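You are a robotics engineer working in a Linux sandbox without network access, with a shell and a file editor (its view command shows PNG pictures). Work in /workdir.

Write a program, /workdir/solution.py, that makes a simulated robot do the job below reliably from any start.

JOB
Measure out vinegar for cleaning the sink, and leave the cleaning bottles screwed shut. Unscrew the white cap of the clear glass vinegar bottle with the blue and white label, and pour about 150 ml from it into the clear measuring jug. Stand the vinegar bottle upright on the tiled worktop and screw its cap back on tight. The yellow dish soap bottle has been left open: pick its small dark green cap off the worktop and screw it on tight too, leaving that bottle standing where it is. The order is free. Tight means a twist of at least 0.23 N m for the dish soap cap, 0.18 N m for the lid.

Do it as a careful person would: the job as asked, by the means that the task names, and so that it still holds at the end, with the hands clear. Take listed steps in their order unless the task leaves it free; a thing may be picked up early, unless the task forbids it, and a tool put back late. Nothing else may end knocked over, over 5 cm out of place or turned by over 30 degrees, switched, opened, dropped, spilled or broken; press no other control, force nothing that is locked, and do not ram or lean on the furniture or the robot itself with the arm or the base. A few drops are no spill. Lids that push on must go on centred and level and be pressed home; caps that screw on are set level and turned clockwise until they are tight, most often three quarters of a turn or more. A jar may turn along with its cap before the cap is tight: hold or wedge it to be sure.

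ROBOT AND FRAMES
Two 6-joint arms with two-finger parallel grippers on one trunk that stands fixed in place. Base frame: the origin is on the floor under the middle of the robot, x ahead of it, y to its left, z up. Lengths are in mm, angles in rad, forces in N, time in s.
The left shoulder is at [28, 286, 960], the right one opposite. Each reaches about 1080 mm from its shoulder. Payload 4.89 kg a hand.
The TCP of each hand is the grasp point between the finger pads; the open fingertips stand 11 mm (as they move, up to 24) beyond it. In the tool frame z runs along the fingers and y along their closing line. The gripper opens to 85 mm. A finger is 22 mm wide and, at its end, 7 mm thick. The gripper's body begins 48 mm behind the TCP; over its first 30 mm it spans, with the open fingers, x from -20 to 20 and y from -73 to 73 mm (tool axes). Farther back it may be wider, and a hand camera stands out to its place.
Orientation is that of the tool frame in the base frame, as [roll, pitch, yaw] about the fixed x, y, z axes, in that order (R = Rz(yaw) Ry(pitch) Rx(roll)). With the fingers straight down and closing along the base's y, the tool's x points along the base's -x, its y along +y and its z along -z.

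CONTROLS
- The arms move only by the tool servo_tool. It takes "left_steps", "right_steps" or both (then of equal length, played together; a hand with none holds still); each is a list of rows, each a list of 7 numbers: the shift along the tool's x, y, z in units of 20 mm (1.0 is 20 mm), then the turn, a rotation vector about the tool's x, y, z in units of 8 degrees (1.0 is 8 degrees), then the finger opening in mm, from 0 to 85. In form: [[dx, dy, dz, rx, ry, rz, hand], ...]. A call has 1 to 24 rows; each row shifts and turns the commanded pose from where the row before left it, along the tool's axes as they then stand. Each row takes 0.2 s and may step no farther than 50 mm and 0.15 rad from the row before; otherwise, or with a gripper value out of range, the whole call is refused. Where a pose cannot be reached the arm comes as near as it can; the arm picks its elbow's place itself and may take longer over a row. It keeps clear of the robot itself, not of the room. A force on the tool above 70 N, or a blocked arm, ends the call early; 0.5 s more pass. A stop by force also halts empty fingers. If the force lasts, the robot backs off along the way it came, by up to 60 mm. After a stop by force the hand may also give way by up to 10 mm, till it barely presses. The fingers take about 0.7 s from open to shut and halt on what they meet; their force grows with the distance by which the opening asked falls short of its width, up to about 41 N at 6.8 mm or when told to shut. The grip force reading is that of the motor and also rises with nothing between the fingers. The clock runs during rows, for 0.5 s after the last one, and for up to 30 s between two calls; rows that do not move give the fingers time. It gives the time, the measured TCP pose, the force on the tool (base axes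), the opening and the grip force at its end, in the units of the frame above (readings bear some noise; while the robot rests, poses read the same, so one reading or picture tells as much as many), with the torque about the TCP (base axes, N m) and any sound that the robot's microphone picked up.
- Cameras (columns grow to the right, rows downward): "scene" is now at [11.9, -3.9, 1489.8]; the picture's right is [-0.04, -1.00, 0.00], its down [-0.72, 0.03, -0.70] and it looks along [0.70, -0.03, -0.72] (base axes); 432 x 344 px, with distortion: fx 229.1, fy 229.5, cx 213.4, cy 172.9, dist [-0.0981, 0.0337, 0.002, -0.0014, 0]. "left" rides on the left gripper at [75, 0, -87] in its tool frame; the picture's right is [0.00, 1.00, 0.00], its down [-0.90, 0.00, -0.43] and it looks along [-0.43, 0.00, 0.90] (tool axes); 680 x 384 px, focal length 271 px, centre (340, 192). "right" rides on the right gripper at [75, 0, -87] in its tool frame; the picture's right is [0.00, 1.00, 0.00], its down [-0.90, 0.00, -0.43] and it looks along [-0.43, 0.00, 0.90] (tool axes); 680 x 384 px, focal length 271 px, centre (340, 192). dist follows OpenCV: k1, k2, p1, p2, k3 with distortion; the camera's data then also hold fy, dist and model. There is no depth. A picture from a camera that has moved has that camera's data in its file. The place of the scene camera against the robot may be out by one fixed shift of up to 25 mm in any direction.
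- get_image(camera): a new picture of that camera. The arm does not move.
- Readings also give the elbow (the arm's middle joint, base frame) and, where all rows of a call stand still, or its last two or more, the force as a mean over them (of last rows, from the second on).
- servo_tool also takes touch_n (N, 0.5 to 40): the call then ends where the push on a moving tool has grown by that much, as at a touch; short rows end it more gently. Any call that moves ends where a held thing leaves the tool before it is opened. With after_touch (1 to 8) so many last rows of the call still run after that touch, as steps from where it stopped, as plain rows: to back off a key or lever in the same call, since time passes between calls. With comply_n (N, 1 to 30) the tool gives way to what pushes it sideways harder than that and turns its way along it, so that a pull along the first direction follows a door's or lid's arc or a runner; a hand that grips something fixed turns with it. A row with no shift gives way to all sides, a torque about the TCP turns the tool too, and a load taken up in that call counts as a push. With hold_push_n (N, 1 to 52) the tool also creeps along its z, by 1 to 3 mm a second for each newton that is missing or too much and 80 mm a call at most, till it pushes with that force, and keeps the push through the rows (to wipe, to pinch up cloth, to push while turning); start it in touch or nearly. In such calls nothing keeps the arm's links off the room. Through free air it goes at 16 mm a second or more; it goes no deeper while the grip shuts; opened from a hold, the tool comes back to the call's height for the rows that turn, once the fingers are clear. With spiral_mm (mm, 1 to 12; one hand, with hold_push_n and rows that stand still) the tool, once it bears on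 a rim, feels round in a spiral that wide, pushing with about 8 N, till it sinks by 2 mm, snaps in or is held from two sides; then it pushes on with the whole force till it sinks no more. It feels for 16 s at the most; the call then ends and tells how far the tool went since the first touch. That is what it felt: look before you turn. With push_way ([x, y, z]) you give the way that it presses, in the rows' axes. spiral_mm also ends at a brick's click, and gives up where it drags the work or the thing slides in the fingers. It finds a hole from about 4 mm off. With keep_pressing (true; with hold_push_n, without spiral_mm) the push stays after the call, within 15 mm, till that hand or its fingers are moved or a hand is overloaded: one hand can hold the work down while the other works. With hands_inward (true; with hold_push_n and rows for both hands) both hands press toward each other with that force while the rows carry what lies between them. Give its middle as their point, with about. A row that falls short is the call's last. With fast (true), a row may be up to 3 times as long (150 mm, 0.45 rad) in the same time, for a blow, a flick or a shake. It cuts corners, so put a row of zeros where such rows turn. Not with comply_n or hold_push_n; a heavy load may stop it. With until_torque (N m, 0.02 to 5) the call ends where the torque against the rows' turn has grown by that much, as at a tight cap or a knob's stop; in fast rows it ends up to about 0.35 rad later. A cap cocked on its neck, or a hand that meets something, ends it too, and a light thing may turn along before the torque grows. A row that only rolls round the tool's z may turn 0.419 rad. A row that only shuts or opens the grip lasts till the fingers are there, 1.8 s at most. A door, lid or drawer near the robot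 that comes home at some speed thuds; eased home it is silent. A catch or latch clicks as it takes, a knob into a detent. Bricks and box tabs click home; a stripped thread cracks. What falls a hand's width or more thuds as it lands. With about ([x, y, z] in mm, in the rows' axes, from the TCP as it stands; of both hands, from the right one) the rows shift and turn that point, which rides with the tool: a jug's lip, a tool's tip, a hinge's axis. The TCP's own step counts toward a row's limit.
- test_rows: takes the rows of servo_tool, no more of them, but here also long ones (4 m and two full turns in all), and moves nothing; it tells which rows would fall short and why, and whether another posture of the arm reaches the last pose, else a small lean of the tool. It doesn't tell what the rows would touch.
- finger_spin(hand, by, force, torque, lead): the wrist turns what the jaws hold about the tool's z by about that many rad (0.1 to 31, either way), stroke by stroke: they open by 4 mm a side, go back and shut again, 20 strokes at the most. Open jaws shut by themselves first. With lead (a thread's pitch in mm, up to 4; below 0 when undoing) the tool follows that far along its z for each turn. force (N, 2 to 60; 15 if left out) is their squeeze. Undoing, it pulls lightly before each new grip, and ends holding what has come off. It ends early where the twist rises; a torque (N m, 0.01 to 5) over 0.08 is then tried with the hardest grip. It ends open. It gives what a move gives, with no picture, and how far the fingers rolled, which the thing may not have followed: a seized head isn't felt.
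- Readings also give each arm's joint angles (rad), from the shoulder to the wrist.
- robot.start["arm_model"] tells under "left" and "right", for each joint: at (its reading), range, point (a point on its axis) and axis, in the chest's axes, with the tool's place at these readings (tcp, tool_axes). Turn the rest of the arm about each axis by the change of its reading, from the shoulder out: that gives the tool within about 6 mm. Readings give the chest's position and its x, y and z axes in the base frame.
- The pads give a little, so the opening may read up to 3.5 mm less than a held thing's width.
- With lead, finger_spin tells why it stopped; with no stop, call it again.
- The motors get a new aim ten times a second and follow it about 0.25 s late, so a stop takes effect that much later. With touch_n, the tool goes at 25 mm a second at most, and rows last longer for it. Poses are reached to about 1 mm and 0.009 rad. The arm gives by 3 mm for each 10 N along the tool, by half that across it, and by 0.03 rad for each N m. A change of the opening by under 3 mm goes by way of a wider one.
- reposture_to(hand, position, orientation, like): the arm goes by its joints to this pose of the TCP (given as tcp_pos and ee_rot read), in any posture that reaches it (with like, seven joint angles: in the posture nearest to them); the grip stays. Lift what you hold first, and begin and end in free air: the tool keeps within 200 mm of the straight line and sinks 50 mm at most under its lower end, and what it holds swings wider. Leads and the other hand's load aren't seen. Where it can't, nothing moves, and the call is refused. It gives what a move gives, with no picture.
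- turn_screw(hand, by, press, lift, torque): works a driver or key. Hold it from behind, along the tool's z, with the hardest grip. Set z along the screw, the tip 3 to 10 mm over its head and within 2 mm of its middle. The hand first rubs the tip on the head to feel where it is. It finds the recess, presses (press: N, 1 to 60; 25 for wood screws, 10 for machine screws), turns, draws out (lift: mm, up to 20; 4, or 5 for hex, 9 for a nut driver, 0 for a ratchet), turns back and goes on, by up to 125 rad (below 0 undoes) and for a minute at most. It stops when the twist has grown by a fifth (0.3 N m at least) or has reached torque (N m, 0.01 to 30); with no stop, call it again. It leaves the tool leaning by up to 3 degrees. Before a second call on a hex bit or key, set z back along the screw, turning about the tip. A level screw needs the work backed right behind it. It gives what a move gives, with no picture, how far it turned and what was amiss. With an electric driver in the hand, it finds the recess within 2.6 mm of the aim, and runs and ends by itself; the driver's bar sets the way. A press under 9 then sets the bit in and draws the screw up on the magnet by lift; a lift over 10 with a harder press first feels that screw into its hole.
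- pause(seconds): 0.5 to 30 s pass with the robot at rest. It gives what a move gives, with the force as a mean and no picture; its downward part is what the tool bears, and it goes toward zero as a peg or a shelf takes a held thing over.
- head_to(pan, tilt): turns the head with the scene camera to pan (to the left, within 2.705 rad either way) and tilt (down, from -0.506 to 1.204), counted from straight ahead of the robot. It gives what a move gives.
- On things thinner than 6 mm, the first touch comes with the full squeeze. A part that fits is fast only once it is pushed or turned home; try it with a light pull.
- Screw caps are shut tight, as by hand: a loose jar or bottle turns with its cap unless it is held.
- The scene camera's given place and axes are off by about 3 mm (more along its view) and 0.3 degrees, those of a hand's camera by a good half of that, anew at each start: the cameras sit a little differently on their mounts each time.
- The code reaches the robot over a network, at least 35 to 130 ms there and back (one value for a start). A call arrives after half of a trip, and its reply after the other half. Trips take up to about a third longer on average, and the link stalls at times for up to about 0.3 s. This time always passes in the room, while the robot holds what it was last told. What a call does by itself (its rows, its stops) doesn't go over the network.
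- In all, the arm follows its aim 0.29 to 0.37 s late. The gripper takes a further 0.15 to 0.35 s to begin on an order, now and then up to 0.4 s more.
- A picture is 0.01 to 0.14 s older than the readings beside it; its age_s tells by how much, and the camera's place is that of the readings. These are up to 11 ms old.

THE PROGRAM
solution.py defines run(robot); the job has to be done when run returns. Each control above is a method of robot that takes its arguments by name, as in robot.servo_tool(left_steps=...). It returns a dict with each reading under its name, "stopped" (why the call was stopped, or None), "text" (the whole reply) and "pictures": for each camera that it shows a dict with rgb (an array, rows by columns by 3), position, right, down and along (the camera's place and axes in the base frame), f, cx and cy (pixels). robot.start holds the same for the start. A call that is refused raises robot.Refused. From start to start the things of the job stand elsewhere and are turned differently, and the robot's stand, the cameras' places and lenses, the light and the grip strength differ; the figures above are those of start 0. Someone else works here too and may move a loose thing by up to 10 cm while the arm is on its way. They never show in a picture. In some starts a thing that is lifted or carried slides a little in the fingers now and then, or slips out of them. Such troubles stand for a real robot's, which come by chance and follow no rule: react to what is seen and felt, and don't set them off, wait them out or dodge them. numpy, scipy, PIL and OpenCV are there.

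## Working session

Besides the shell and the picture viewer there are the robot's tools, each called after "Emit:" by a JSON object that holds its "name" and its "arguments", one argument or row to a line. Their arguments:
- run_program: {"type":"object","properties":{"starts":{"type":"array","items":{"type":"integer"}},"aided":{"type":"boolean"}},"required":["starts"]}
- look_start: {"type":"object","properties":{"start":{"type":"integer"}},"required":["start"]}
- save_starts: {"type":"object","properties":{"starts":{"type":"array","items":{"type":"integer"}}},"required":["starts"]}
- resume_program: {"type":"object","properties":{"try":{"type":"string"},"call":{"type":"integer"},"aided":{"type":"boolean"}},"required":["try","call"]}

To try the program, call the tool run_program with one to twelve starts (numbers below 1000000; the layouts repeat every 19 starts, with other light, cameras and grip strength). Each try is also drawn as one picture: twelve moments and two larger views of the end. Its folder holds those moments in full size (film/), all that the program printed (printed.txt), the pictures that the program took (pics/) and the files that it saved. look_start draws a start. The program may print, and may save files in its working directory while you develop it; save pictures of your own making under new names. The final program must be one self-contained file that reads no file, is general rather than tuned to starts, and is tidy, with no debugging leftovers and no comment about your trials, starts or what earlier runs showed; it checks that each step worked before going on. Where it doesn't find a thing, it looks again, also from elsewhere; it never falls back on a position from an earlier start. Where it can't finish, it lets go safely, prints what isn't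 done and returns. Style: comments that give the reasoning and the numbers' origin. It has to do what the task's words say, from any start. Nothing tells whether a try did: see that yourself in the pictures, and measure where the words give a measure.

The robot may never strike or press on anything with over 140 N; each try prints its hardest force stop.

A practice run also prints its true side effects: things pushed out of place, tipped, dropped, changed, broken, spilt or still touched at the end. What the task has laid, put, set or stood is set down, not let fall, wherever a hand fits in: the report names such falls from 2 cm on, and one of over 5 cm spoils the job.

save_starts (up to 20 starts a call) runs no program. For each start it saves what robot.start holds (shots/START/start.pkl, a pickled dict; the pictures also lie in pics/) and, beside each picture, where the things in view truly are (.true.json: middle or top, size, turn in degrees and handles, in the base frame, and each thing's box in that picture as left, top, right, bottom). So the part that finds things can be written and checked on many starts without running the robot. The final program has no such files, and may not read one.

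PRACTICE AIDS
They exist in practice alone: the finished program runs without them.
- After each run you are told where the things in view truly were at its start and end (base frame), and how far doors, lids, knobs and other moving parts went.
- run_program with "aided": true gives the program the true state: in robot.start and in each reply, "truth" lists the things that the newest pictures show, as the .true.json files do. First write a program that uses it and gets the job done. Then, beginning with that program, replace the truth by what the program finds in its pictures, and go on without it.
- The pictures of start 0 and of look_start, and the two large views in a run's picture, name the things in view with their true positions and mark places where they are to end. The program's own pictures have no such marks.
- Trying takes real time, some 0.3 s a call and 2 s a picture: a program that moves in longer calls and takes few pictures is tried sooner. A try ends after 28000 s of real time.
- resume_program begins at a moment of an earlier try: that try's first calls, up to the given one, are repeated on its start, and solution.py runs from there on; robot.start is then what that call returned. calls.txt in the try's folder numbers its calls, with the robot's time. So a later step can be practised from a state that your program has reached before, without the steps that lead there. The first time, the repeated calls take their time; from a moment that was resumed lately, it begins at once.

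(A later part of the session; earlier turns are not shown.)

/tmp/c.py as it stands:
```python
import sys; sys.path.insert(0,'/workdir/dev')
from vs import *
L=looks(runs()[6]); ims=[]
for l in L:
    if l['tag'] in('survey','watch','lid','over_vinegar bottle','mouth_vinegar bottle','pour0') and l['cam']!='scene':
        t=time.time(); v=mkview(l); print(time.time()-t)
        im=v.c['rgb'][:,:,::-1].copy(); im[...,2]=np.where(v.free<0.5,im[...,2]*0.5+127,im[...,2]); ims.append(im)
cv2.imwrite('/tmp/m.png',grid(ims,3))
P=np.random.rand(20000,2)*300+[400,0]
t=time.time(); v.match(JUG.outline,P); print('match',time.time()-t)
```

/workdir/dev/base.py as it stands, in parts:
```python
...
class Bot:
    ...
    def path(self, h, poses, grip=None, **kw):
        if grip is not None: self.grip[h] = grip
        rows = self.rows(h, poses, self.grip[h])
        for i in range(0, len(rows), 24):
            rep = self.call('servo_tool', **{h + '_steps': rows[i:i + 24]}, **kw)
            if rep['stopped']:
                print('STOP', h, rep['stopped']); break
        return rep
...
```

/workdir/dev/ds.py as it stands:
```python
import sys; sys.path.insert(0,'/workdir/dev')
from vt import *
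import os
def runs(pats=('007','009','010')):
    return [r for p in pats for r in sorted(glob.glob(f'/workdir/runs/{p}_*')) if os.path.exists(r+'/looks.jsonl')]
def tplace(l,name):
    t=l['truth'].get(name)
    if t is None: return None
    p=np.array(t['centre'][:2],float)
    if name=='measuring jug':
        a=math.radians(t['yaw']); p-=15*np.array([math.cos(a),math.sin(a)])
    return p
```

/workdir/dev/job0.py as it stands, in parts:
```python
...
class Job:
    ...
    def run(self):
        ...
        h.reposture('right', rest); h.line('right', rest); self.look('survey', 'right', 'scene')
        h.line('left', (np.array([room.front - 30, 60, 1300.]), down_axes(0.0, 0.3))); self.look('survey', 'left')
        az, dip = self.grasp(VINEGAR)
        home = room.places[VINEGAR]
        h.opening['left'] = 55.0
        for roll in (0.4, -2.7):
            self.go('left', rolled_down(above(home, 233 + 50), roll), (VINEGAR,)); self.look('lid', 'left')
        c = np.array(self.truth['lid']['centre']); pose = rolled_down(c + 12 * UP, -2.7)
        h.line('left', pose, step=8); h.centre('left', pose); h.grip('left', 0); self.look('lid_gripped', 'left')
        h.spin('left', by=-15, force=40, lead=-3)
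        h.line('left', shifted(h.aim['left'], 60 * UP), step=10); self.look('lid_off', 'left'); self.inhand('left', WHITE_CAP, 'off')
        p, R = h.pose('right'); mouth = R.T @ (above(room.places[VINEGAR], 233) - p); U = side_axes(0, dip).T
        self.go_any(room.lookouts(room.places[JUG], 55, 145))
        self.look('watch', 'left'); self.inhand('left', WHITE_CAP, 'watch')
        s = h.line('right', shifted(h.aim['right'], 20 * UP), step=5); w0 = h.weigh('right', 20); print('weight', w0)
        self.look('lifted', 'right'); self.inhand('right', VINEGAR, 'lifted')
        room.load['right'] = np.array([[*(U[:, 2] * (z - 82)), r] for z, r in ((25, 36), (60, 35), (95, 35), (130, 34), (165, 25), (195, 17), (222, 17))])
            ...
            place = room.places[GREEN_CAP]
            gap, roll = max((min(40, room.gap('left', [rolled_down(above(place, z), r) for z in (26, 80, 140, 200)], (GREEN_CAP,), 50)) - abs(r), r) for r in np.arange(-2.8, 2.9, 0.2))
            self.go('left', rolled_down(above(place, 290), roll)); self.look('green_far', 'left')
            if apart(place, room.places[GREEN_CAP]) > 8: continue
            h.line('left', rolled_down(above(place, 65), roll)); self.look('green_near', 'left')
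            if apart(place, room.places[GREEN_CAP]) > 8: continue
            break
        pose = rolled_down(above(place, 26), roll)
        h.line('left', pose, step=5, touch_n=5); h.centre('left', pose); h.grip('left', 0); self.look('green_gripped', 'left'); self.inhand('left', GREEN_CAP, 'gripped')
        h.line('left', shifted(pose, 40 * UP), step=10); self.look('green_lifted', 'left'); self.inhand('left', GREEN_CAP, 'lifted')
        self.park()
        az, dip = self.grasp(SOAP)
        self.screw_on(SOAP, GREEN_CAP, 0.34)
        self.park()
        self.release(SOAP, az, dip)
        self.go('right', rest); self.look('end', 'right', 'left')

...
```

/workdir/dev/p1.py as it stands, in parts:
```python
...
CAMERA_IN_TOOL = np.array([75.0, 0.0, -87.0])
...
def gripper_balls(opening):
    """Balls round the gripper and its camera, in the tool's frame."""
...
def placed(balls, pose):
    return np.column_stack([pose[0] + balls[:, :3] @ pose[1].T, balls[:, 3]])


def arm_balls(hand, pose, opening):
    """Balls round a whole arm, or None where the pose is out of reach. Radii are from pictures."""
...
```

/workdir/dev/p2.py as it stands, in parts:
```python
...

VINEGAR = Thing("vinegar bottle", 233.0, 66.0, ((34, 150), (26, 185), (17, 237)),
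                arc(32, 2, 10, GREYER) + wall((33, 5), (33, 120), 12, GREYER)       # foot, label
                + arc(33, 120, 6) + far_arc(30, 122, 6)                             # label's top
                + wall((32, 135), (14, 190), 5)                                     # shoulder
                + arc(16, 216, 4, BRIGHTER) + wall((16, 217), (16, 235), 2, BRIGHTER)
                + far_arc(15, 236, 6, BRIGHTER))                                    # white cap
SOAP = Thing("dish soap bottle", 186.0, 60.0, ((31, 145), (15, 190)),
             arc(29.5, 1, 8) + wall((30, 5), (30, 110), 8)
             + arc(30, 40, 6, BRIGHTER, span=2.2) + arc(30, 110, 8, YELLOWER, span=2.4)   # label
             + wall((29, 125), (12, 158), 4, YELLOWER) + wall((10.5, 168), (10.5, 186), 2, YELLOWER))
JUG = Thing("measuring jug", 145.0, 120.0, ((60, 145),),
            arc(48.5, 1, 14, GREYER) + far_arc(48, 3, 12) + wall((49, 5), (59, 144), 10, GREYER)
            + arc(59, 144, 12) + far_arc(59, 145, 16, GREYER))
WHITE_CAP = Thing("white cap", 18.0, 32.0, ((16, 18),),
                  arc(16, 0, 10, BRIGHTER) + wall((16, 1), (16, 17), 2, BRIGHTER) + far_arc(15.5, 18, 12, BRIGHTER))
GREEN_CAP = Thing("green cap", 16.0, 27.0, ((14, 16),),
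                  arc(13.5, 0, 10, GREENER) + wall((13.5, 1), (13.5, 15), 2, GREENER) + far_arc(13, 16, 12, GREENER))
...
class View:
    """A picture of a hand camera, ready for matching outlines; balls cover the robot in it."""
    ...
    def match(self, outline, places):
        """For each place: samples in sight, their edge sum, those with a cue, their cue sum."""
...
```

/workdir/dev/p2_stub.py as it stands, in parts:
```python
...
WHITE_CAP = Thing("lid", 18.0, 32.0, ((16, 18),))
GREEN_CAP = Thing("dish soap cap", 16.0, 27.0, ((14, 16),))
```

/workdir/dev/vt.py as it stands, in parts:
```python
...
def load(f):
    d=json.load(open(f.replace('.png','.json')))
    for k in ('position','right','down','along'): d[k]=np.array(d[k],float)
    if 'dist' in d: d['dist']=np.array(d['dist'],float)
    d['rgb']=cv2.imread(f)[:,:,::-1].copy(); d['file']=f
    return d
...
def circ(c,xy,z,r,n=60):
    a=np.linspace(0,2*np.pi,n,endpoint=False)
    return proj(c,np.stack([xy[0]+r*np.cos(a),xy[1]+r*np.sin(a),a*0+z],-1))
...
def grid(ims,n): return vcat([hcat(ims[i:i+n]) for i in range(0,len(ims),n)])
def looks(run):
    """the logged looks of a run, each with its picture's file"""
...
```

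View /tmp/m.png

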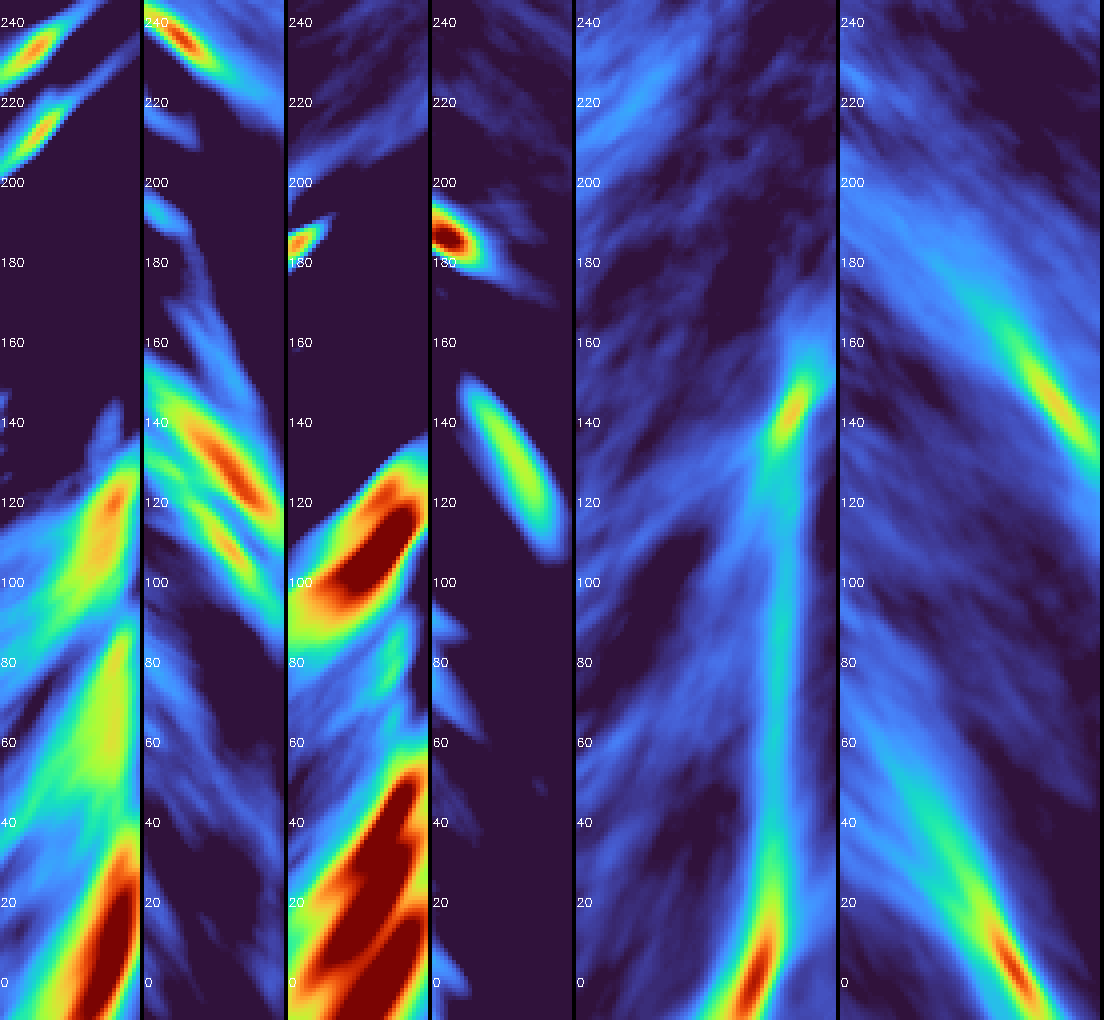

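```bash
cd /workdir; head -c 1800 runs/010_start43/calls.txt; echo; python3 -c "
import json
l=[json.loads(x) for x in open('runs/010_start43/looks.jsonl')][5]; print(l['reading'], l['n'])"; ls runs/010_start43; cat runs/010_start43/pics/0*_left.json | head -40
```

```text
1 1.9 s servo_tool
2 1.9 s get_image
3 3.6 s servo_tool
4 8.5 s reposture_to
5 9.8 s servo_tool
6 9.8 s get_image
7 9.9 s get_image
8 12.3 s servo_tool
9 12.4 s get_image
10 15.9 s servo_tool
11 15.9 s get_image
12 16.0 s get_image
13 18.2 s servo_tool
14 18.3 s get_image
15 23.8 s servo_tool
16 23.9 s get_image
17 25.9 s servo_tool
18 26.7 s servo_tool
19 26.8 s get_image
20 30.9 s servo_tool
21 30.9 s get_image
22 36.4 s servo_tool
23 38.2 s servo_tool
24 38.3 s get_image
25 40.5 s servo_tool
26 41.8 s servo_tool
27 43.8 s servo_tool
28 44.6 s servo_tool
29 44.7 s get_image
30 63.8 s finger_spin
31 66.0 s servo_tool
32 66.1 s get_image
33 71.6 s servo_tool
34 75.0 s servo_tool
35 75.1 s get_image
36 77.0 s servo_tool
37 97.5 s pause
38 97.6 s get_image
39 103.5 s servo_tool
40 107.0 s servo_tool
41 112.5 s servo_tool
42 113.9 s servo_tool
43 114.0 s get_image
44 114.0 s get_image
45 115.3 s servo_tool
46 119.9 s servo_tool
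47 120.0 s get_image
48 121.0 s servo_tool
49 124.6 s pause
50 125.6 s servo_tool
51 129.2 s pause
52 130.2 s servo_tool
53 133.8 s pause
54 134.8 s servo_tool
55 138.3 s pause
56 139.6 s servo_tool
57 147.1 s pause
58 157.7 s pause
59 157.7 s get_image
60 163.0 s servo_tool
61 183.5 s pause
62 188.8 s servo_tool
63 188.8 s get_image
64 188.9 s get_image
65 192.2 s servo_tool
66 193.4 s servo_tool
67 194.3 s servo_tool
68 196.3 s servo_tool
69 197.2 s servo_tool
70 197.2 s get_image
71 197.3 s get_image
72 202.7 s servo_tool
73 202.8 s get_image
74 208.2 s servo_tool
75 210.1 s servo_tool
76 210.1 s get_image
77 212.0 s servo_tool
78 213.2 s servo_tool
79 214.5 s servo_tool
80 215.7 s servo_tool
81 216.9 s servo_tool
82 219.6 s servo_tool
83 219.7 s get_image
84 224.1 s servo_tool
85 227.6 s servo_tool
86 240.2 s finger_spin
87 240.3 s get_image
88 
{'stopped': None, 'taken': ''} 12
calls.txt
film
film.png
looks.jsonl
pics
printed.txt
solution.py
{"position": [364.7, 176.5, 1345.8], "right": [0.0008, 1.0, -0.0014], "down": [0.9028, -0.0001, 0.4301], "along": [0.4301, -0.0016, -0.9028], "f": 271.3, "cx": 340.0, "cy": 192.0, "age_s": 0.106}{"position": [323.2, 298.6, 1381.8], "right": [0.0036, 1.0, 0.001], "down": [0.738, -0.0033, 0.6748], "along": [0.6747, -0.0017, -0.738], "f": 271.3, "cx": 340.0, "cy": 192.0, "age_s": 0.11}{"position": [274.1, 59.8, 1360.9], "right": [0.0009, 1.0, -0.0035], "down": [0.7337, 0.0017, 0.6795], "along": [0.6795, -0.0032, -0.7337], "f": 271.3, "cx": 340.0, "cy": 192.0, "age_s": 0.127}{"position": [274.1, 60.0, 1360.9], "right": [0.001, 1.0, -0.0035], "down": [0.7338, 0.0017, 0.6794], "along": [0.6794, -0.0033, -0.7338], "f": 271.3, "cx": 340.0, "cy": 192.0, "age_s": 0.108}{"position": [486.6, 31.8, 1271.1], "right": [0.0546, 0.9985, 0.001],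 "down": [0.9013, -0.0498, 0.4302], "along": [0.4296, -0.0225, -0.9027], "f": 271.3, "cx": 340.0, "cy": 192.0, "age_s": 0.128}{"position": [637.0, 27.7, 1272.7], "right": [-0.0068, -1.0, 0.0011], "down": [-0.9015, 0.0066, 0.4326], "along": [-0.4326, 0.0019, -0.9015], "f": 271.3, "cx": 340.0, "cy": 192.0, "age_s": 0.105}{"position": [637.4, 28.0, 1228.9], "right": [-0.0079, -1.0, 0.001], "down": [-0.9019, 0.0076, 0.432], "along": [-0.432, 0.0025, -0.9019], "f": 271.3, "cx": 340.0, "cy": 192.0, "age_s": 0.129}{"position": [611.7, -29.8, 1295.8], "right": [-0.7663, -0.6425, 0.0023], "down": [-0.578, 0.6908, 0.4343], "along": [-0.2807, 0.3315, -0.9008], "f": 271.3, "cx": 340.0, "cy": 192.0, "age_s": 0.124}{"position": [545.0, -152.5, 1274.9], "right": [0.975, -0.2224, 0.0028], "down": [-0.157, -0.6793, 0.7169], "along": [-0.1575, -0.6994, -0.6972], "f": 271.3, "cx": 340.0, "cy": 192.0, "age_s": 0.107}{"position": [667.0, -56.5, 1116.5], "right": [0.8614, -0.5079, 0.0026], "down": [-0.0922, -0.1514, 0.9841], "along": [-0.4994, -0.848, -0.1772], "f": 271.3, "cx": 340.0, "cy": 192.0, "age_s": 0.111}{"position": [667.0, -56.6, 1116.4], "right": [0.8614, -0.5079, 0.0026], "down": [-0.0921, -0.1512, 0.9842], "along": [-0.4995, -0.848, -0.1769], "f": 271.3, "cx": 340.0, "cy": 192.0, "age_s": 0.099}{"position": [666.9, -56.6, 1116.5], "right": [0.8614, -0.5079, 0.0027], "down": [-0.0922, -0.1512, 0.9842], "along": [-0.4995, -0.848, -0.1771], "f": 271.3, "cx": 340.0, "cy": 192.0, "age_s": 0.108}{"position": [497.5, 315.7, 1296.5], "right": [0.3843, 0.9232, -0.002], "down": [0.8313, -0.3451, 0.4359], "along": [0.4017, -0.1692, -0.9], "f": 271.3, "cx": 340.0, "cy": 192.0, "age_s": 0.107}{"position": [633.4, 253.4, 1298.8], "right": [-0.4247, -0.9053, -0.0031], "down": [-0.8199, 0.3831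, 0.4253], "along": [-0.3839, 0.1833, -0.905], "f": 271.3, "cx": 340.0, "cy": 192.0, "age_s": 0.106}
```

```bash
cd /workdir; cat > dev/vs.py <<'E'
"""offline harness: the program's parts plus the dataset"""
from ds import *
import time, vt
exec(open('/workdir/dev/p1.py').read()+open('/workdir/dev/p2.py').read())
TN={VINEGAR:'vinegar bottle',SOAP:'dish soap bottle',JUG:'measuring jug',GREEN_CAP:'dish soap cap',WHITE_CAP:'lid'}
CT=np.array([[0,1,0],[-0.9028,0,-0.4301],[-0.4301,0,0.9028]])
def campose(f):
    d=json.load(open(f.replace('.png','.json'))); A=np.array([d['right'],d['down'],d['along']])
    R=Rotation.from_matrix(A.T@CT).as_matrix()
    return np.array(d['position'])-R@CAMERA_IN_TOOL,R
def looks(run):
    L=[l for l in vt.looks(run) if l['cam']!='scene']
    if L and 'pose' in L[0]:
        for l in L: l['pose']={h:(np.array(p[0]),np.array(p[1])) for h,p in l['pose'].items()}
        return L
    pose={h:campose(f'{run}/pics/000_{h}.png') for h in ('left','right')}; w={'left':85,'right':85}
    for i,l in enumerate(L):
        pose[l['cam']]=campose(l['file']); t=l['tag']
        if i+1<len(L) and L[i+1]['n']==l['n']+1: pose[L[i+1]['cam']]=campose(L[i+1]['file'])
        if t=='lid' or t.startswith('shut'): w['left']=55
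        if t in('lid_gripped','green_gripped'): w['left']=31 if t[0]=='l' else 27
        if t.startswith('held'): w['right']=62
        if t.startswith('left_'): w['right']=85
        l['pose']=dict(pose); l['width']=dict(w)
    return L
def rballs(l,hands=('left','right')):
    B=[]
    for hand in hands:
        pose=l['pose'][hand]; w=l['width'][hand]
        b=arm_balls(hand,pose,w) if hand!=l['cam'] else placed(gripper_balls(w)[6:-1],pose)
        if b is None: b=placed(gripper_balls(w),pose)
        B.append(b)
    return np.vstack(B)
def mkview(l,**k):
    c=load(l['file']); v=View(c,rballs(l,**k)); v.c=c; return v
E
python3 /tmp/c.py
```

```text
0.08345651626586914
0.054970502853393555
0.05288267135620117
0.05149650573730469
0.05440855026245117
0.055960655212402344
0.054228782653808594
0.052962303161621094
0.05325961112976074
0.050423383712768555
0.04956412315368652
0.0473790168762207
match 0.6787545680999756
```

View /tmp/m.png

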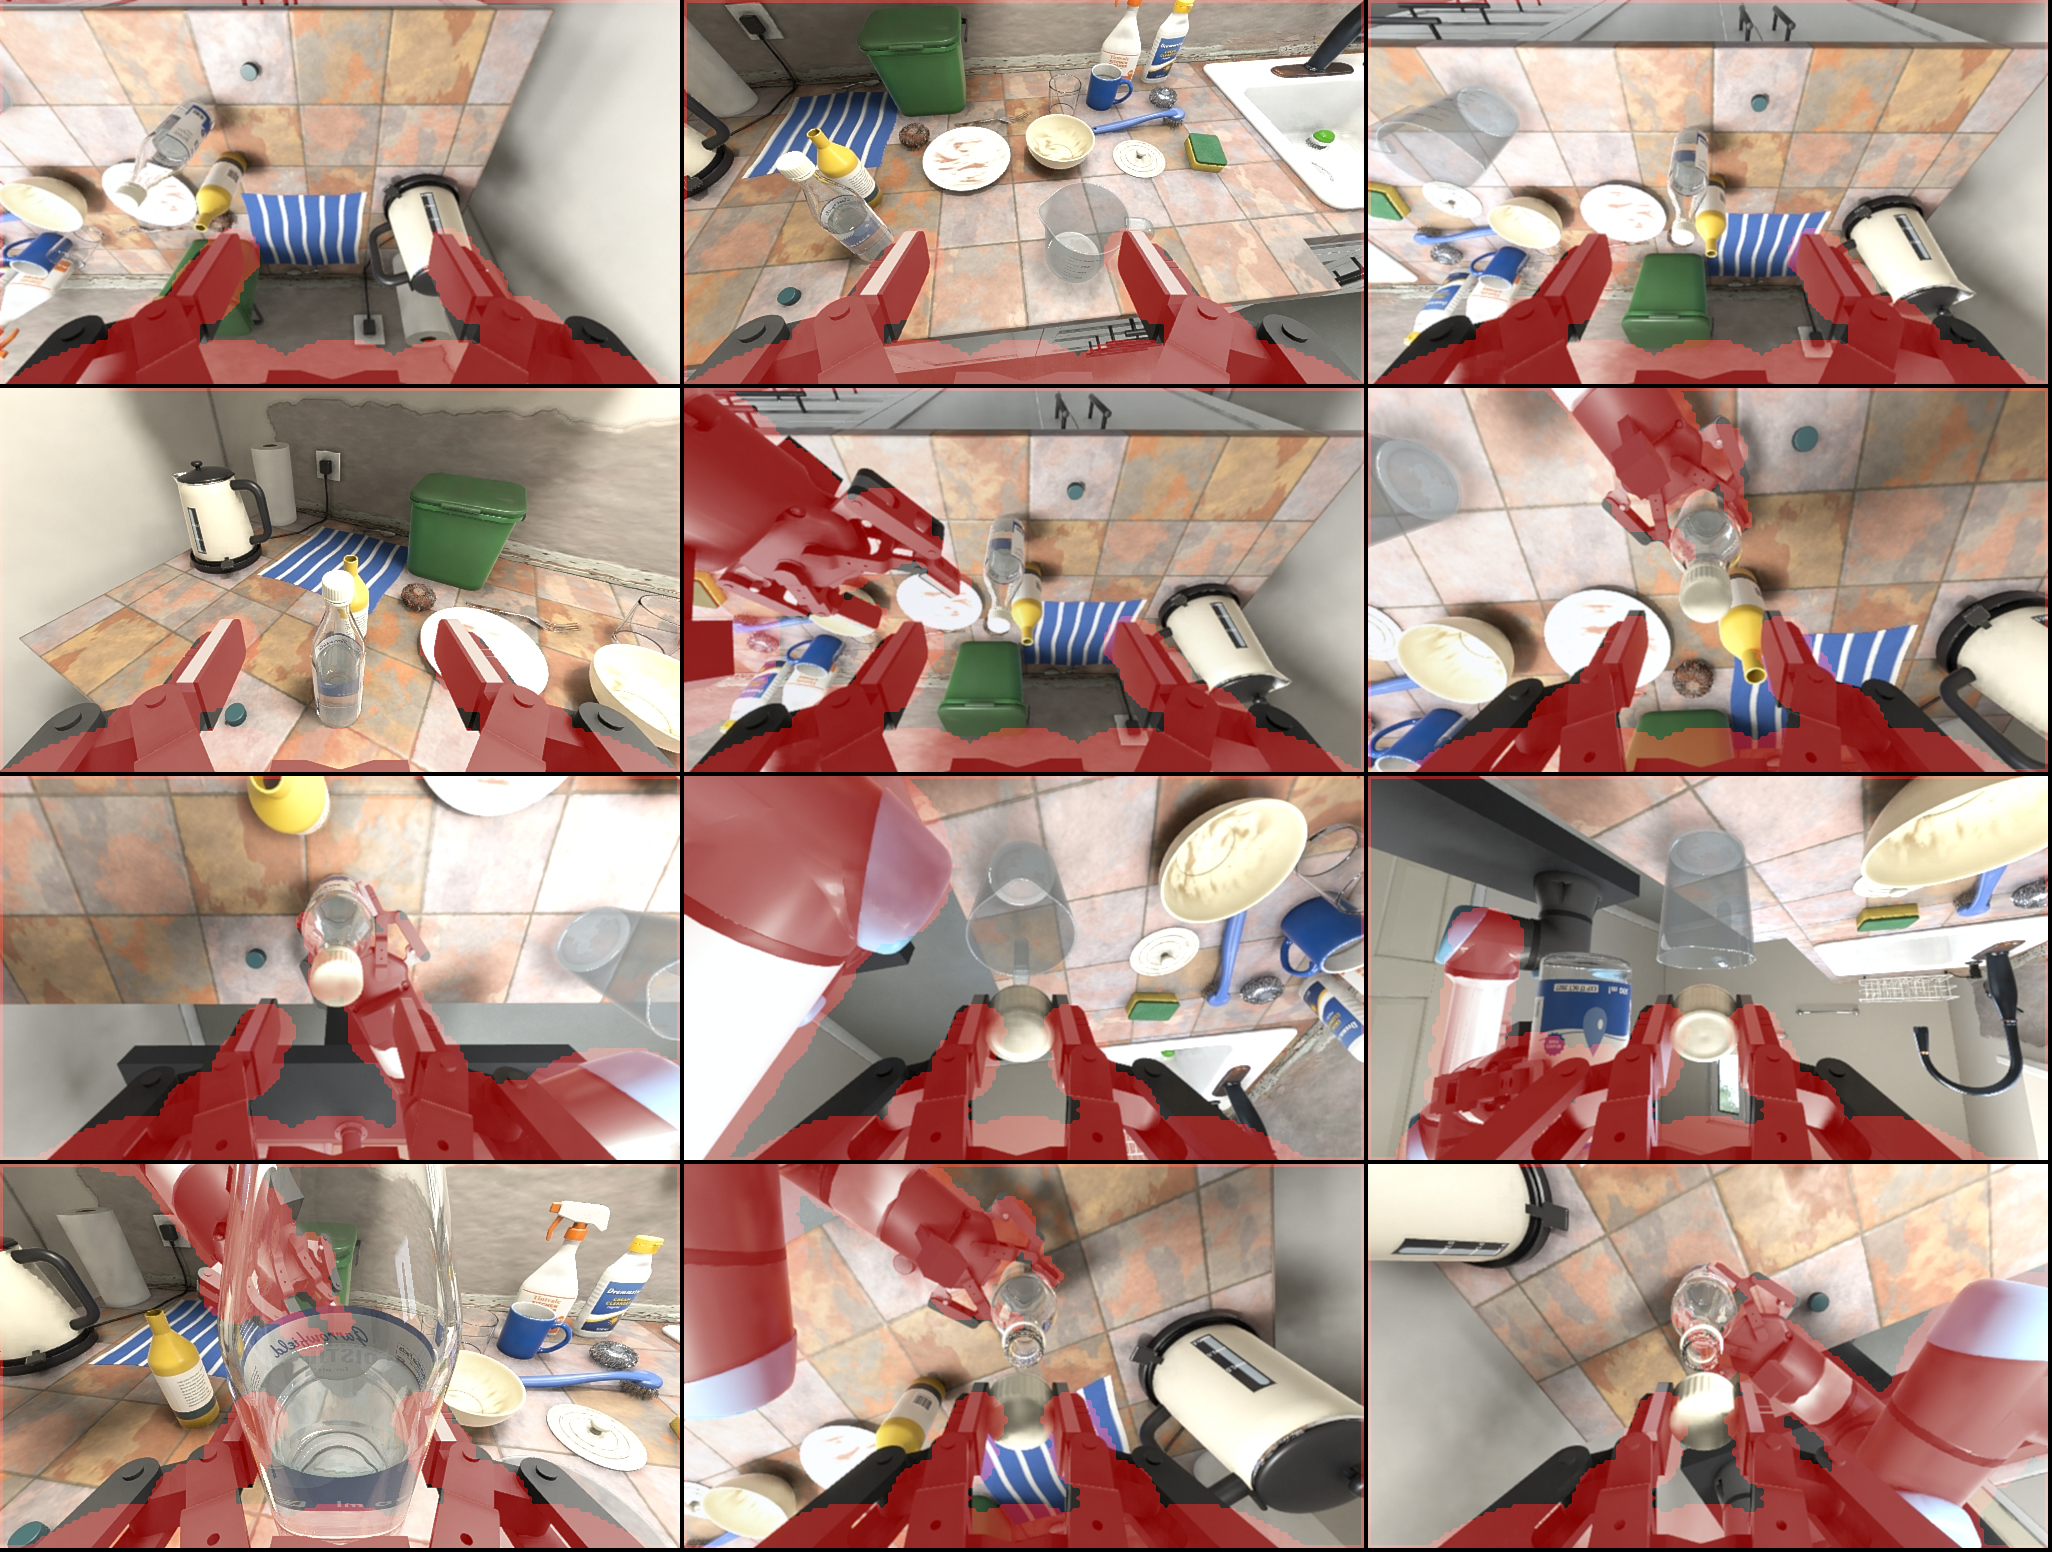

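```bash
cd /workdir; cat > dev/t1.py <<'E'
import sys; sys.path.insert(0,'/workdir/dev')
from vs import *
import pickle
def mesh(xs,ys): return np.stack(np.meshgrid(xs,ys),-1).reshape(-1,2)
def sums(views,th,P):
    return sum(np.hstack([v.match(th.outline,P[i:i+4000]) for i in range(0,len(P),4000)]) for v in views)
def parts(S,th):
    o=np.array(th.outline); n=len(o); m=o[:,5:].any(1).sum()
    return S[1]/(S[0]+0.25*n),S[3]/(S[2]+0.25*m),S[0]/n
def refine(views,th,p):
    P=p+mesh(np.arange(-5,5.1,1),np.arange(-5,5.1,1)); e,c,n=parts(sums(views,th,P),th); i=np.argmax(e+c); return P[i],e[i],c[i],n[i]
def test(views,l,th):
    w=l['truth']['tiled worktop']['top']; p=tplace(l,TN[th])
    P=mesh(np.arange(w[0]-355,w[0]+60,5.),np.arange(-600,w[1]+660,5.))
    e,c,n=parts(sums(views,th,P),th); s=e+c; d=np.linalg.norm(P-p,axis=1)
    T=refine(views,th,P[np.argmax(np.where(d<15,s,-9))]); F=refine(views,th,P[np.argmax(np.where(d>30,s,-9))])
    return T[0]-p,T[1:],F[0]-w[:2]+[365,0],F[1:]
if __name__=='__main__':
  for r in runs():
    L=looks(r); S=[l for l in L if l['tag']=='survey']; V=[mkview(l) for l in S]
    for th in (VINEGAR,SOAP,JUG,GREEN_CAP):
        e,T,f,F=test(V,S[-1],th); print(th.name[:7],r[-7:],'err',e.round(1),np.round(T,2),'false',f,np.round(F,2),flush=True)
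E
python3 dev/t1.py | sort
```

```text
dish so _start1 err [2. 0.] [0.69 0.86 4.  ] false [157.  93.] [0.44 0.05 3.94]
dish so _start3 err [0. 0.] [0.67 0.82 3.88] false [103.   9.] [0.43 0.05 3.08]
dish so start16 err [ 1. -2.] [0.69 0.86 3.8 ] false [113.  45.] [0.38 0.11 3.62]
dish so start21 err [0. 2.] [0.73 0.8  2.32] false [334. 549.] [0.15 0.34 1.49]
dish so start26 err [-3.  0.] [0.69 0.81 2.18] false [333. 544.] [0.23 0.28 1.7 ]
dish so start42 err [-1.  1.] [0.72 0.88 2.96] false [336. 546.] [0.19 0.28 1.66]
dish so start43 err [ 0. -3.] [0.53 0.77 3.  ] false [375. 514.] [0.23 0.22 2.46]
dish so start44 err [0. 1.] [0.72 0.83 3.  ] false [336. 550.] [0.2  0.26 1.81]
dish so start46 err [-2. -1.] [0.64 0.7  3.  ] false [ 97. 114.] [0.43 0.15 3.  ]
dish so start47 err [ 0. -1.] [0.67 0.76 2.4 ] false [334. 544.] [0.21 0.25 1.89]
dish so start48 err [0. 1.] [0.62 0.83 2.95] false [338. 548.] [0.21 0.29 1.67]
dish so start49 err [3. 1.] [0.61 0.75 2.56] false [339. 549.] [0.24 0.33 1.45]
dish so start51 err [-2.  0.] [0.7  0.85 2.8 ] false [338. 552.] [0.23 0.32 1.58]
dish so start52 err [-1.  0.] [0.65 0.8  2.99] false [125.  15.] [0.36 0.12 2.58]
dish so start56 err [-2.  2.] [0.5  0.69 2.9 ] false [375. 515.] [0.24 0.27 1.47]
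green c _start1 err [2. 0.] [0.79 0.63 4.  ] false [376. 159.] [0.32 0.49 4.  ]
green c _start3 err [-1.  0.] [0.7  0.45 3.  ] false [372. 411.] [0.3 0.5 4. ]
green c start16 err [ 1. -2.] [0.8  0.58 4.  ] false [375. 157.] [0.34 0.5  4.  ]
green c start21 err [1. 2.] [0.75 0.61 3.  ] false [373. 163.] [0.31 0.45 3.  ]
green c start26 err [-2.  0.] [0.69 0.54 3.  ] false [369. 159.] [0.32 0.42 3.  ]
green c start42 err [-1.  1.] [0.77 0.6  3.  ] false [368. 414.] [0.24 0.45 3.  ]
green c start43 err [ 0. -2.] [0.74 0.51 3.  ] false [375. 406.] [0.33 0.5  3.  ]
green c start44 err [-1.  1.] [0.76 0.62 3.  ] false [371. 412.] [0.3 0.5 3. ]
green c start46 err [-3.  0.] [0.74 0.6  3.  ] false [369. 410.] [0.31 0.51 3.  ]
green c start47 err [ 0. -1.] [0.64 0.45 3.  ] false [372. 157.] [0.31 0.43 3.  ]
green c start48 err [0. 1.] [0.76 0.62 3.  ] false [383. 359.] [0.37 0.45 3.  ]
green c start49 err [1. 0.] [0.65 0.48 3.  ] false [376. 159.] [0.36 0.5  3.  ]
green c start51 err [-2.  0.] [0.77 0.58 3.  ] false [371. 411.] [0.34 0.53 3.  ]
green c start52 err [0. 0.] [0.78 0.59 3.  ] false [373. 409.] [0.32 0.49 3.  ]
green c start56 err [-2.  2.] [0.73 0.53 3.  ] false [380. 358.] [0.37 0.47 3.  ]
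measuri _start1 err [3.4 1.4] [0.38 0.41 3.1 ] false [ 87. 656.] [0.17 0.28 1.22]
measuri _start3 err [0.1 0.4] [0.5  0.35 2.94] false [407. 335.] [0.13 0.35 3.88]
measuri start16 err [-0.4 -1.4] [0.49 0.62 3.28] false [406. 182.] [0.15 0.37 4.  ]
measuri start21 err [1.2 3.1] [0.44 0.42 2.85] false [396. 189.] [0.17 0.48 2.96]
measuri start26 err [-0.9  1.5] [0.45 0.54 2.71] false [399. 345.] [0.18 0.43 2.27]
measuri start42 err [-1.1  0.8] [0.47 0.7  2.02] false [405. 187.] [0.15 0.4  2.87]
measuri start43 err [-1.4 -1.6] [0.47 0.4  1.97] false [406. 237.] [0.16 0.28 2.85]
measuri start44 err [0.1 0.3] [0.46 0.39 2.22] false [402. 395.] [0.16 0.46 2.28]
measuri start46 err [-2.1 -0.4] [0.4  0.48 2.5 ] false [399. 388.] [0.13 0.46 2.28]
measuri start47 err [ 1.  -2.5] [0.45 0.45 2.05] false [400. 386.] [0.12 0.49 2.29]
measuri start48 err [0.1 2.7] [0.44 0.42 1.6 ] false [402. 395.] [0.17 0.42 2.31]
measuri start49 err [ 1.5 -1. ] [0.46 0.33 2.66] false [403. 180.] [0.14 0.45 2.87]
measuri start51 err [-2.   3.5] [0.36 0.49 1.38] false [399. 184.] [0.12 0.44 2.86]
measuri start52 err [-0.5  0.1] [0.48 0.43 1.66] false [404. 392.] [0.19 0.47 2.28]
measuri start56 err [-1.4  2.3] [0.46 0.41 2.69] false [ 310. -450.] [0.18 0.33 2.61]
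vinegar _start1 err [2. 1.] [0.62 0.83 3.93] false [389. 173.] [0.07 0.38 4.  ]
vinegar _start3 err [-1. -1.] [0.42 0.43 3.33] false [386. 192.] [0.07 0.3  4.  ]
vinegar start16 err [ 0. -3.] [0.54 0.69 3.5 ] false [221. 315.] [0.24 0.17 3.41]
vinegar start21 err [1. 3.] [0.49 0.66 2.88] false [397. 375.] [0.1  0.44 2.06]
vinegar start26 err [-1.  1.] [0.54 0.77 2.73] false [384. 283.] [0.12 0.48 2.06]
vinegar start42 err [-2.  0.] [0.52 0.64 2.7 ] false [391. 330.] [0.15 0.46 2.11]
vinegar start43 err [-1. -2.] [0.53 0.63 2.89] false [392. 379.] [0.17 0.46 2.1 ]
vinegar start44 err [1. 0.] [0.47 0.41 2.63] false [389. 336.] [0.13 0.52 2.06]
vinegar start46 err [-2.  0.] [0.53 0.68 2.85] false [392. 281.] [0.16 0.47 2.1 ]
vinegar start47 err [ 3. -1.] [0.42 0.39 2.86] false [390. 324.] [0.11 0.47 2.06]
vinegar start48 err [1. 0.] [0.53 0.71 3.  ] false [396. 373.] [0.16 0.47 2.05]
vinegar start49 err [1. 0.] [0.47 0.59 2.72] false [392. 279.] [0.12 0.49 2.12]
vinegar start51 err [-3.  0.] [0.51 0.69 2.91] false [384. 375.] [0.13 0.39 2.06]
vinegar start52 err [-1.  1.] [0.5  0.57 2.72] false [392. 370.] [0.15 0.44 2.02]
vinegar start56 err [-3.  1.] [0.56 0.83 2.72] false [388. 371.] [0.14 0.43 2.03]
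```

```bash
cd /workdir; sed -i 's/^GREENER = .*/GREENER = (0.0, -10.0, 8.0)      # but not bluer, like the cloth/' dev/p2.py; cat > dev/t2.py <<'E'
import sys; sys.path.insert(0,'/workdir/dev')
from t1 import *
def sc(e,c): return e*np.clip(c/0.5,0,1)
def refine2(views,th,p):
    P=p+mesh(np.arange(-4,4.1,1),np.arange(-4,4.1,1)); e,c,n=parts(sums(views,th,P),th); i=np.argmax(sc(e,c)); return P[i],e[i],c[i],n[i]
rows=[]
k=int(sys.argv[1])
for r in runs(('009','010'))[k::2]:
    for l in looks(r):
        t=l['tag'].split('_')[0]
        if t not in('survey','over','off','at','watch','pour0','survey2','green','left','end','placing'): continue
        if l['cam']=='right' and l['width']['right']<80: continue
        v=mkview(l); w=l['truth']['tiled worktop']['top']
        for th in (VINEGAR,SOAP,JUG,GREEN_CAP):
            if l['truth'][TN[th]]['foot_top_z'][0]>908: continue
            p=tplace(l,TN[th])
            if parts(sums([v],th,p[None]),th)[2][0]<0.5: continue
            P=p+np.random.rand(2)*4+mesh(np.arange(-120,120,4.),np.arange(-120,120,4.)); P=P[P[:,0]>w[0]-360]
            e,c,n=parts(sums([v],th,P),th); s=sc(e,c); d=np.linalg.norm(P-p,axis=1)
            i=np.argmax(np.where(d<12,s,-9)); j=np.argmax(np.where(d>25,s,-9))
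            T=refine2([v],th,P[i]); F=refine2([v],th,P[j])
            rows.append(dict(run=r[-7:],tag=l['tag'],cam=l['cam'],th=th.name,err=T[0]-p,T=T[1:],ferr=F[0]-p,F=F[1:],coarse=(s[i],s[j]),file=l['file']))
pickle.dump(rows,open(f'/tmp/rows{k}.pkl','wb'))
E
export OMP_NUM_THREADS=1 OPENBLAS_NUM_THREADS=1; (python3 dev/t2.py 0 & python3 dev/t2.py 1; wait); cat > /tmp/d.py <<'E'
import pickle,numpy as np,collections
rows=pickle.load(open('/tmp/rows0.pkl','rb'))+pickle.load(open('/tmp/rows1.pkl','rb'))
def sc(e,c,n): return e*np.clip(c/0.5,0,1)
G=collections.defaultdict(list)
for r in rows:
    if r['T'][2]>0.7 or r['tag'][:2]=='at': G[r['th'],r['tag'],r['cam']].append(r)
for k in sorted(G):
    g=G[k]; T=np.array([sc(*r['T']) for r in g]); F=np.array([sc(*r['F']) for r in g]); E=np.array([np.linalg.norm(r['err']) for r in g])
    print(f'{k[0][:8]:9}{k[1][:12]:13}{k[2]:6}{len(g):3} T min {T.min():.2f} med {np.median(T):.2f}  F max {F.max():.2f} med {np.median(F):.2f}  minmargin {(T-F).min():.2f}  err med {np.median(E):.1f} max {E.max():.1f}')
E
python3 /tmp/d.py
```

```text
dish soa at_dish soap right   6 T min 0.15 med 0.47  F max 0.09 med 0.06  minmargin 0.05  err med 1.7 max 11.3
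dish soa at_vinegar b right  11 T min 0.06 med 0.27  F max 0.23 med 0.13  minmargin -0.00  err med 5.6 max 13.1
dish soa end          left   12 T min 0.31 med 0.59  F max 0.14 med 0.10  minmargin 0.25  err med 2.1 max 4.9
dish soa end          right   8 T min 0.51 med 0.63  F max 0.22 med 0.16  minmargin 0.40  err med 3.0 max 7.2
dish soa green_far    left    9 T min 0.56 med 0.64  F max 0.13 med 0.09  minmargin 0.46  err med 1.1 max 4.0
dish soa left_dish so right  12 T min 0.60 med 0.63  F max 0.17 med 0.12  minmargin 0.46  err med 1.7 max 2.6
dish soa left_vinegar right   9 T min 0.14 med 0.63  F max 0.36 med 0.22  minmargin 0.00  err med 4.5 max 11.8
dish soa off_dish soa right  12 T min 0.63 med 0.68  F max 0.28 med 0.17  minmargin 0.41  err med 1.9 max 2.6
dish soa off_vinegar  right  12 T min 0.10 med 0.49  F max 0.35 med 0.16  minmargin -0.06  err med 5.3 max 8.0
dish soa over_dish so left   12 T min 0.50 med 0.62  F max 0.13 med 0.10  minmargin 0.46  err med 2.2 max 4.5
dish soa over_dish so right  11 T min 0.67 med 0.69  F max 0.12 med 0.07  minmargin 0.55  err med 1.6 max 3.8
dish soa over_vinegar left   12 T min 0.44 med 0.61  F max 0.24 med 0.13  minmargin 0.34  err med 2.3 max 4.4
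dish soa over_vinegar right  12 T min 0.16 med 0.61  F max 0.22 med 0.18  minmargin 0.09  err med 2.4 max 4.6
dish soa placing      left    8 T min 0.50 med 0.61  F max 0.15 med 0.08  minmargin 0.37  err med 1.9 max 4.1
dish soa survey       left   24 T min 0.22 med 0.61  F max 0.25 med 0.16  minmargin 0.06  err med 2.7 max 4.9
dish soa survey       right   8 T min 0.47 med 0.65  F max 0.24 med 0.19  minmargin 0.27  err med 2.7 max 6.9
dish soa survey2      left   12 T min 0.49 med 0.61  F max 0.16 med 0.08  minmargin 0.43  err med 2.2 max 4.8
dish soa survey2      right   8 T min 0.54 med 0.65  F max 0.23 med 0.20  minmargin 0.40  err med 3.2 max 7.2
green ca at_vinegar b right   1 T min 0.72 med 0.72  F max 0.11 med 0.11  minmargin 0.61  err med 1.4 max 1.4
green ca green_far    left   12 T min 0.62 med 0.67  F max 0.19 med 0.11  minmargin 0.43  err med 1.7 max 4.4
green ca green_near   left   12 T min 0.63 med 0.68  F max 0.16 med 0.12  minmargin 0.51  err med 1.9 max 3.1
green ca left_vinegar right   7 T min 0.71 med 0.72  F max 0.43 med 0.22  minmargin 0.28  err med 1.9 max 6.6
green ca off_vinegar  right  10 T min 0.70 med 0.72  F max 0.42 med 0.23  minmargin 0.29  err med 1.7 max 6.7
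green ca over_vinegar left    8 T min 0.49 med 0.69  F max 0.24 med 0.12  minmargin 0.39  err med 1.9 max 4.9
green ca over_vinegar right   4 T min 0.68 med 0.72  F max 0.16 med 0.14  minmargin 0.52  err med 1.7 max 1.9
green ca placing      left    2 T min 0.51 med 0.58  F max 0.23 med 0.14  minmargin 0.41  err med 3.5 max 4.7
green ca survey       left   24 T min 0.61 med 0.67  F max 0.22 med 0.13  minmargin 0.45  err med 2.0 max 4.7
green ca survey       right  12 T min 0.56 med 0.72  F max 0.25 med 0.16  minmargin 0.40  err med 2.3 max 7.0
green ca survey2      left    7 T min 0.47 med 0.54  F max 0.27 med 0.09  minmargin 0.31  err med 3.2 max 4.5
green ca survey2      right  12 T min 0.71 med 0.72  F max 0.24 med 0.16  minmargin 0.48  err med 2.7 max 6.8
measurin end          right  11 T min 0.26 med 0.38  F max 0.11 med 0.06  minmargin 0.18  err med 2.1 max 4.5
measurin over_vinegar left    1 T min 0.19 med 0.19  F max 0.07 med 0.07  minmargin 0.12  err med 3.1 max 3.1
measurin placing      left    4 T min 0.32 med 0.36  F max 0.17 med 0.07  minmargin 0.22  err med 1.4 max 7.0
measurin pour0        left   12 T min 0.17 med 0.36  F max 0.13 med 0.05  minmargin 0.14  err med 2.3 max 6.7
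measurin survey       left   14 T min 0.14 med 0.29  F max 0.09 med 0.06  minmargin 0.09  err med 3.5 max 8.0
measurin survey       right  10 T min 0.29 med 0.41  F max 0.11 med 0.06  minmargin 0.21  err med 1.7 max 4.3
measurin survey2      right  11 T min 0.25 med 0.38  F max 0.13 med 0.07  minmargin 0.17  err med 2.9 max 4.6
measurin watch        left   11 T min 0.25 med 0.38  F max 0.09 med 0.05  minmargin 0.19  err med 2.6 max 4.9
vinegar  end          left    4 T min 0.30 med 0.31  F max 0.22 med 0.18  minmargin 0.08  err med 2.5 max 3.4
vinegar  end          right   7 T min 0.44 med 0.46  F max 0.25 med 0.22  minmargin 0.22  err med 1.7 max 7.5
vinegar  green_far    left   12 T min 0.03 med 0.30  F max 0.22 med 0.10  minmargin -0.07  err med 2.7 max 8.6
vinegar  left_dish so right   1 T min 0.35 med 0.35  F max 0.11 med 0.11  minmargin 0.25  err med 2.7 max 2.7
vinegar  left_vinegar right  12 T min 0.30 med 0.46  F max 0.30 med 0.15  minmargin 0.24  err med 1.8 max 3.3
vinegar  off_dish soa right   1 T min 0.37 med 0.37  F max 0.16 med 0.16  minmargin 0.21  err med 5.4 max 5.4
vinegar  off_vinegar  right  12 T min 0.45 med 0.52  F max 0.36 med 0.15  minmargin 0.19  err med 1.6 max 3.8
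vinegar  over_dish so left    4 T min 0.28 med 0.36  F max 0.23 med 0.19  minmargin 0.13  err med 1.8 max 3.5
vinegar  over_dish so right   1 T min 0.48 med 0.48  F max 0.08 med 0.08  minmargin 0.39  err med 2.5 max 2.5
vinegar  over_vinegar left    6 T min 0.13 med 0.38  F max 0.28 med 0.12  minmargin 0.08  err med 2.8 max 5.8
vinegar  over_vinegar right  12 T min 0.47 med 0.56  F max 0.25 med 0.15  minmargin 0.31  err med 2.2 max 4.8
vinegar  survey       left   24 T min 0.05 med 0.42  F max 0.34 med 0.16  minmargin -0.03  err med 3.1 max 8.1
vinegar  survey       right  12 T min 0.47 med 0.52  F max 0.36 med 0.25  minmargin 0.16  err med 3.1 max 9.0
vinegar  survey2      left    4 T min 0.30 med 0.36  F max 0.26 med 0.20  minmargin 0.08  err med 2.0 max 4.7
vinegar  survey2      right   7 T min 0.43 med 0.46  F max 0.25 med 0.22  minmargin 0.20  err med 1.9 max 8.2
```

```bash
cd /workdir; cat > /tmp/e.py <<'E'
import sys; sys.path.insert(0,'/workdir/dev')
from t1 import *
rows=pickle.load(open('/tmp/rows0.pkl','rb'))+pickle.load(open('/tmp/rows1.pkl','rb'))
def sc(e,c,n): return e*np.clip(c/0.5,0,1)
LL={l['file']:l for r in runs() for l in looks(r)}
ims=[]
for r in rows:
    th=[t for t in TN if t.name==r['th']][0]
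    if r['T'][2]>0.7 and r['tag'][:2]!='at' and ((th is VINEGAR and (sc(*r['T'])<0.27 or sc(*r['F'])>0.27)) or (th is JUG and sc(*r['T'])<0.24) or (th in(GREEN_CAP,SOAP) and sc(*r['F'])>0.27)):
        print(len(ims),r['run'],r['tag'][:10],r['cam'],r['th'][:7],np.round(r['T'],2),r['ferr'].round(),np.round(r['F'],2))
        c=load(r['file']); p=tplace(LL[r['file']],TN[th])
        pts=np.vstack([circ(c,p,903,th.width/2,12),circ(c,p,903+th.height,8,6)]); q=np.vstack([circ(c,p+r['ferr'],903,th.width/2,12),circ(c,p+r['ferr'],903+th.height,8,6)])
        im=c['rgb'][:,:,::-1].copy()
        for x in pts: cv2.circle(im,tuple(x.astype(int)),1,(0,255,0),-1)
        for x in q: cv2.circle(im,tuple(np.clip(x,-999,9999).astype(int)),1,(0,0,255),-1)
        m=np.clip(pts.mean(0).astype(int)-120,0,[680-240,384-240]); im=im[m[1]:m[1]+240,m[0]:m[0]+240].copy(); cv2.putText(im,str(len(ims)),(2,14),0,0.5,(255,0,0),2); ims.append(im)
cv2.imwrite('/tmp/m.png',grid(ims,7))
E
python3 /tmp/e.py
```

```text
0 start21 survey left measuri [0.38 0.24 1.  ] [ 93. 117.] [0.11 0.2  1.  ]
1 start21 off_vinega right green c [0.72 0.73 1.  ] [ 81. 112.] [0.34 0.5  1.  ]
2 start21 left_vineg right green c [0.71 0.7  1.  ] [ 84. 117.] [0.42 0.55 1.  ]
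3 start21 survey2 left green c [0.62 0.47 1.  ] [86. 97.] [0.27 0.5  1.  ]
4 start42 green_far left vinegar [0.33 0.38 1.  ] [ 93. 110.] [0.14 0.39 0.25]
5 start44 survey left vinegar [0.41 0.32 0.91] [ 18. -28.] [0.18 0.17 0.89]
6 start44 survey left vinegar [0.33 0.19 1.  ] [ 40. -23.] [0.1  0.27 0.93]
7 start44 over_vineg left vinegar [0.31 0.21 1.  ] [ 41. -23.] [0.09 0.24 0.93]
8 start44 over_vineg left measuri [0.42 0.23 0.78] [  2. -87.] [0.17 0.2  0.45]
9 start44 off_vinega right dish so [0.66 0.69 0.96] [34. 24.] [0.4  0.34 0.96]
10 start44 left_vineg right dish so [0.65 0.69 0.96] [30. 22.] [0.4  0.34 0.96]
11 start44 green_far left vinegar [0.32 0.28 0.91] [ 22. -32.] [0.22 0.22 0.87]
12 start47 survey left vinegar [0.35 0.07 1.  ] [66. 23.] [0.16 0.26 1.  ]
13 start47 survey left vinegar [0.28 0.48 1.  ] [38. -7.] [0.14 0.24 1.  ]
14 start47 over_vineg left vinegar [0.27 0.45 1.  ] [35. -6.] [0.15 0.22 1.  ]
15 start47 off_vinega right dish so [0.59 0.69 0.96] [ -9. -22.] [0.37 0.38 0.96]
16 start47 off_vinega right green c [0.71 0.7  1.  ] [113.  65.] [0.42 0.55 1.  ]
17 start47 left_vineg right dish so [0.6  0.7  0.96] [-10. -22.] [0.36 0.38 0.96]
18 start47 left_vineg right green c [0.72 0.7  1.  ] [115.  66.] [0.43 0.51 1.  ]
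19 start47 green_far left vinegar [0.12 0.13 1.  ] [65. 26.] [0.19 0.27 0.82]
20 start49 survey right vinegar [0.48 0.56 0.71] [10. 20.] [0.32 0.51 0.67]
21 start52 pour0 left measuri [0.33 0.27 1.  ] [-116.    9.] [0.09 0.21 1.  ]
22 start52 green_far left vinegar [0.48 0.22 0.96] [  6. -30.] [0.16 0.27 0.9 ]
23 start26 survey right vinegar [0.53 0.71 0.88] [-13. -17.] [0.37 0.46 0.91]
24 start26 survey left vinegar [0.51 0.71 0.96] [23.  8.] [0.28 0.48 0.93]
25 start26 left_vineg right dish so [0.56 0.67 0.96] [ -8. -19.] [0.42 0.43 0.97]
26 start26 green_far left vinegar [0.35 0.32 0.91] [ 85. -77.] [0.24 0.18 0.72]
27 start43 survey left vinegar [0.49 0.64 1.  ] [21. -7.] [0.31 0.46 1.  ]
28 start43 over_vineg left vinegar [0.5  0.64 1.  ] [23. -7.] [0.31 0.45 1.  ]
29 start43 off_dish s right dish so [0.7 0.7 1. ] [19.  9.] [0.41 0.34 1.  ]
30 start46 off_vinega right vinegar [0.54 0.71 0.8 ] [27.  8.] [0.37 0.49 0.8 ]
31 start46 left_vineg right vinegar [0.55 0.7  0.8 ] [23.  6.] [0.3  0.51 0.79]
32 start48 left_vineg right vinegar [0.57 0.66 0.8 ] [21.  6.] [0.36 0.42 0.8 ]
33 start51 survey right vinegar [0.48 0.7  0.91] [-18. -10.] [0.3  0.47 0.87]
34 start51 off_vinega right dish so [0.63 0.7  0.96] [-16. -18.] [0.38 0.46 0.96]
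35 start51 left_vineg right dish so [0.63 0.69 0.96] [-15. -17.] [0.38 0.45 0.96]
36 start56 survey left measuri [0.39 0.3  0.86] [ 75. -46.] [0.09 0.23 0.89]
37 start56 survey right vinegar [0.53 0.71 0.84] [ 8. 21.] [0.36 0.66 0.81]
38 start56 survey left vinegar [0.54 0.73 0.93] [20.  3.] [0.34 0.54 0.92]
39 start56 survey left measuri [0.32 0.23 1.  ] [104. 104.] [0.14 0.18 1.  ]
```

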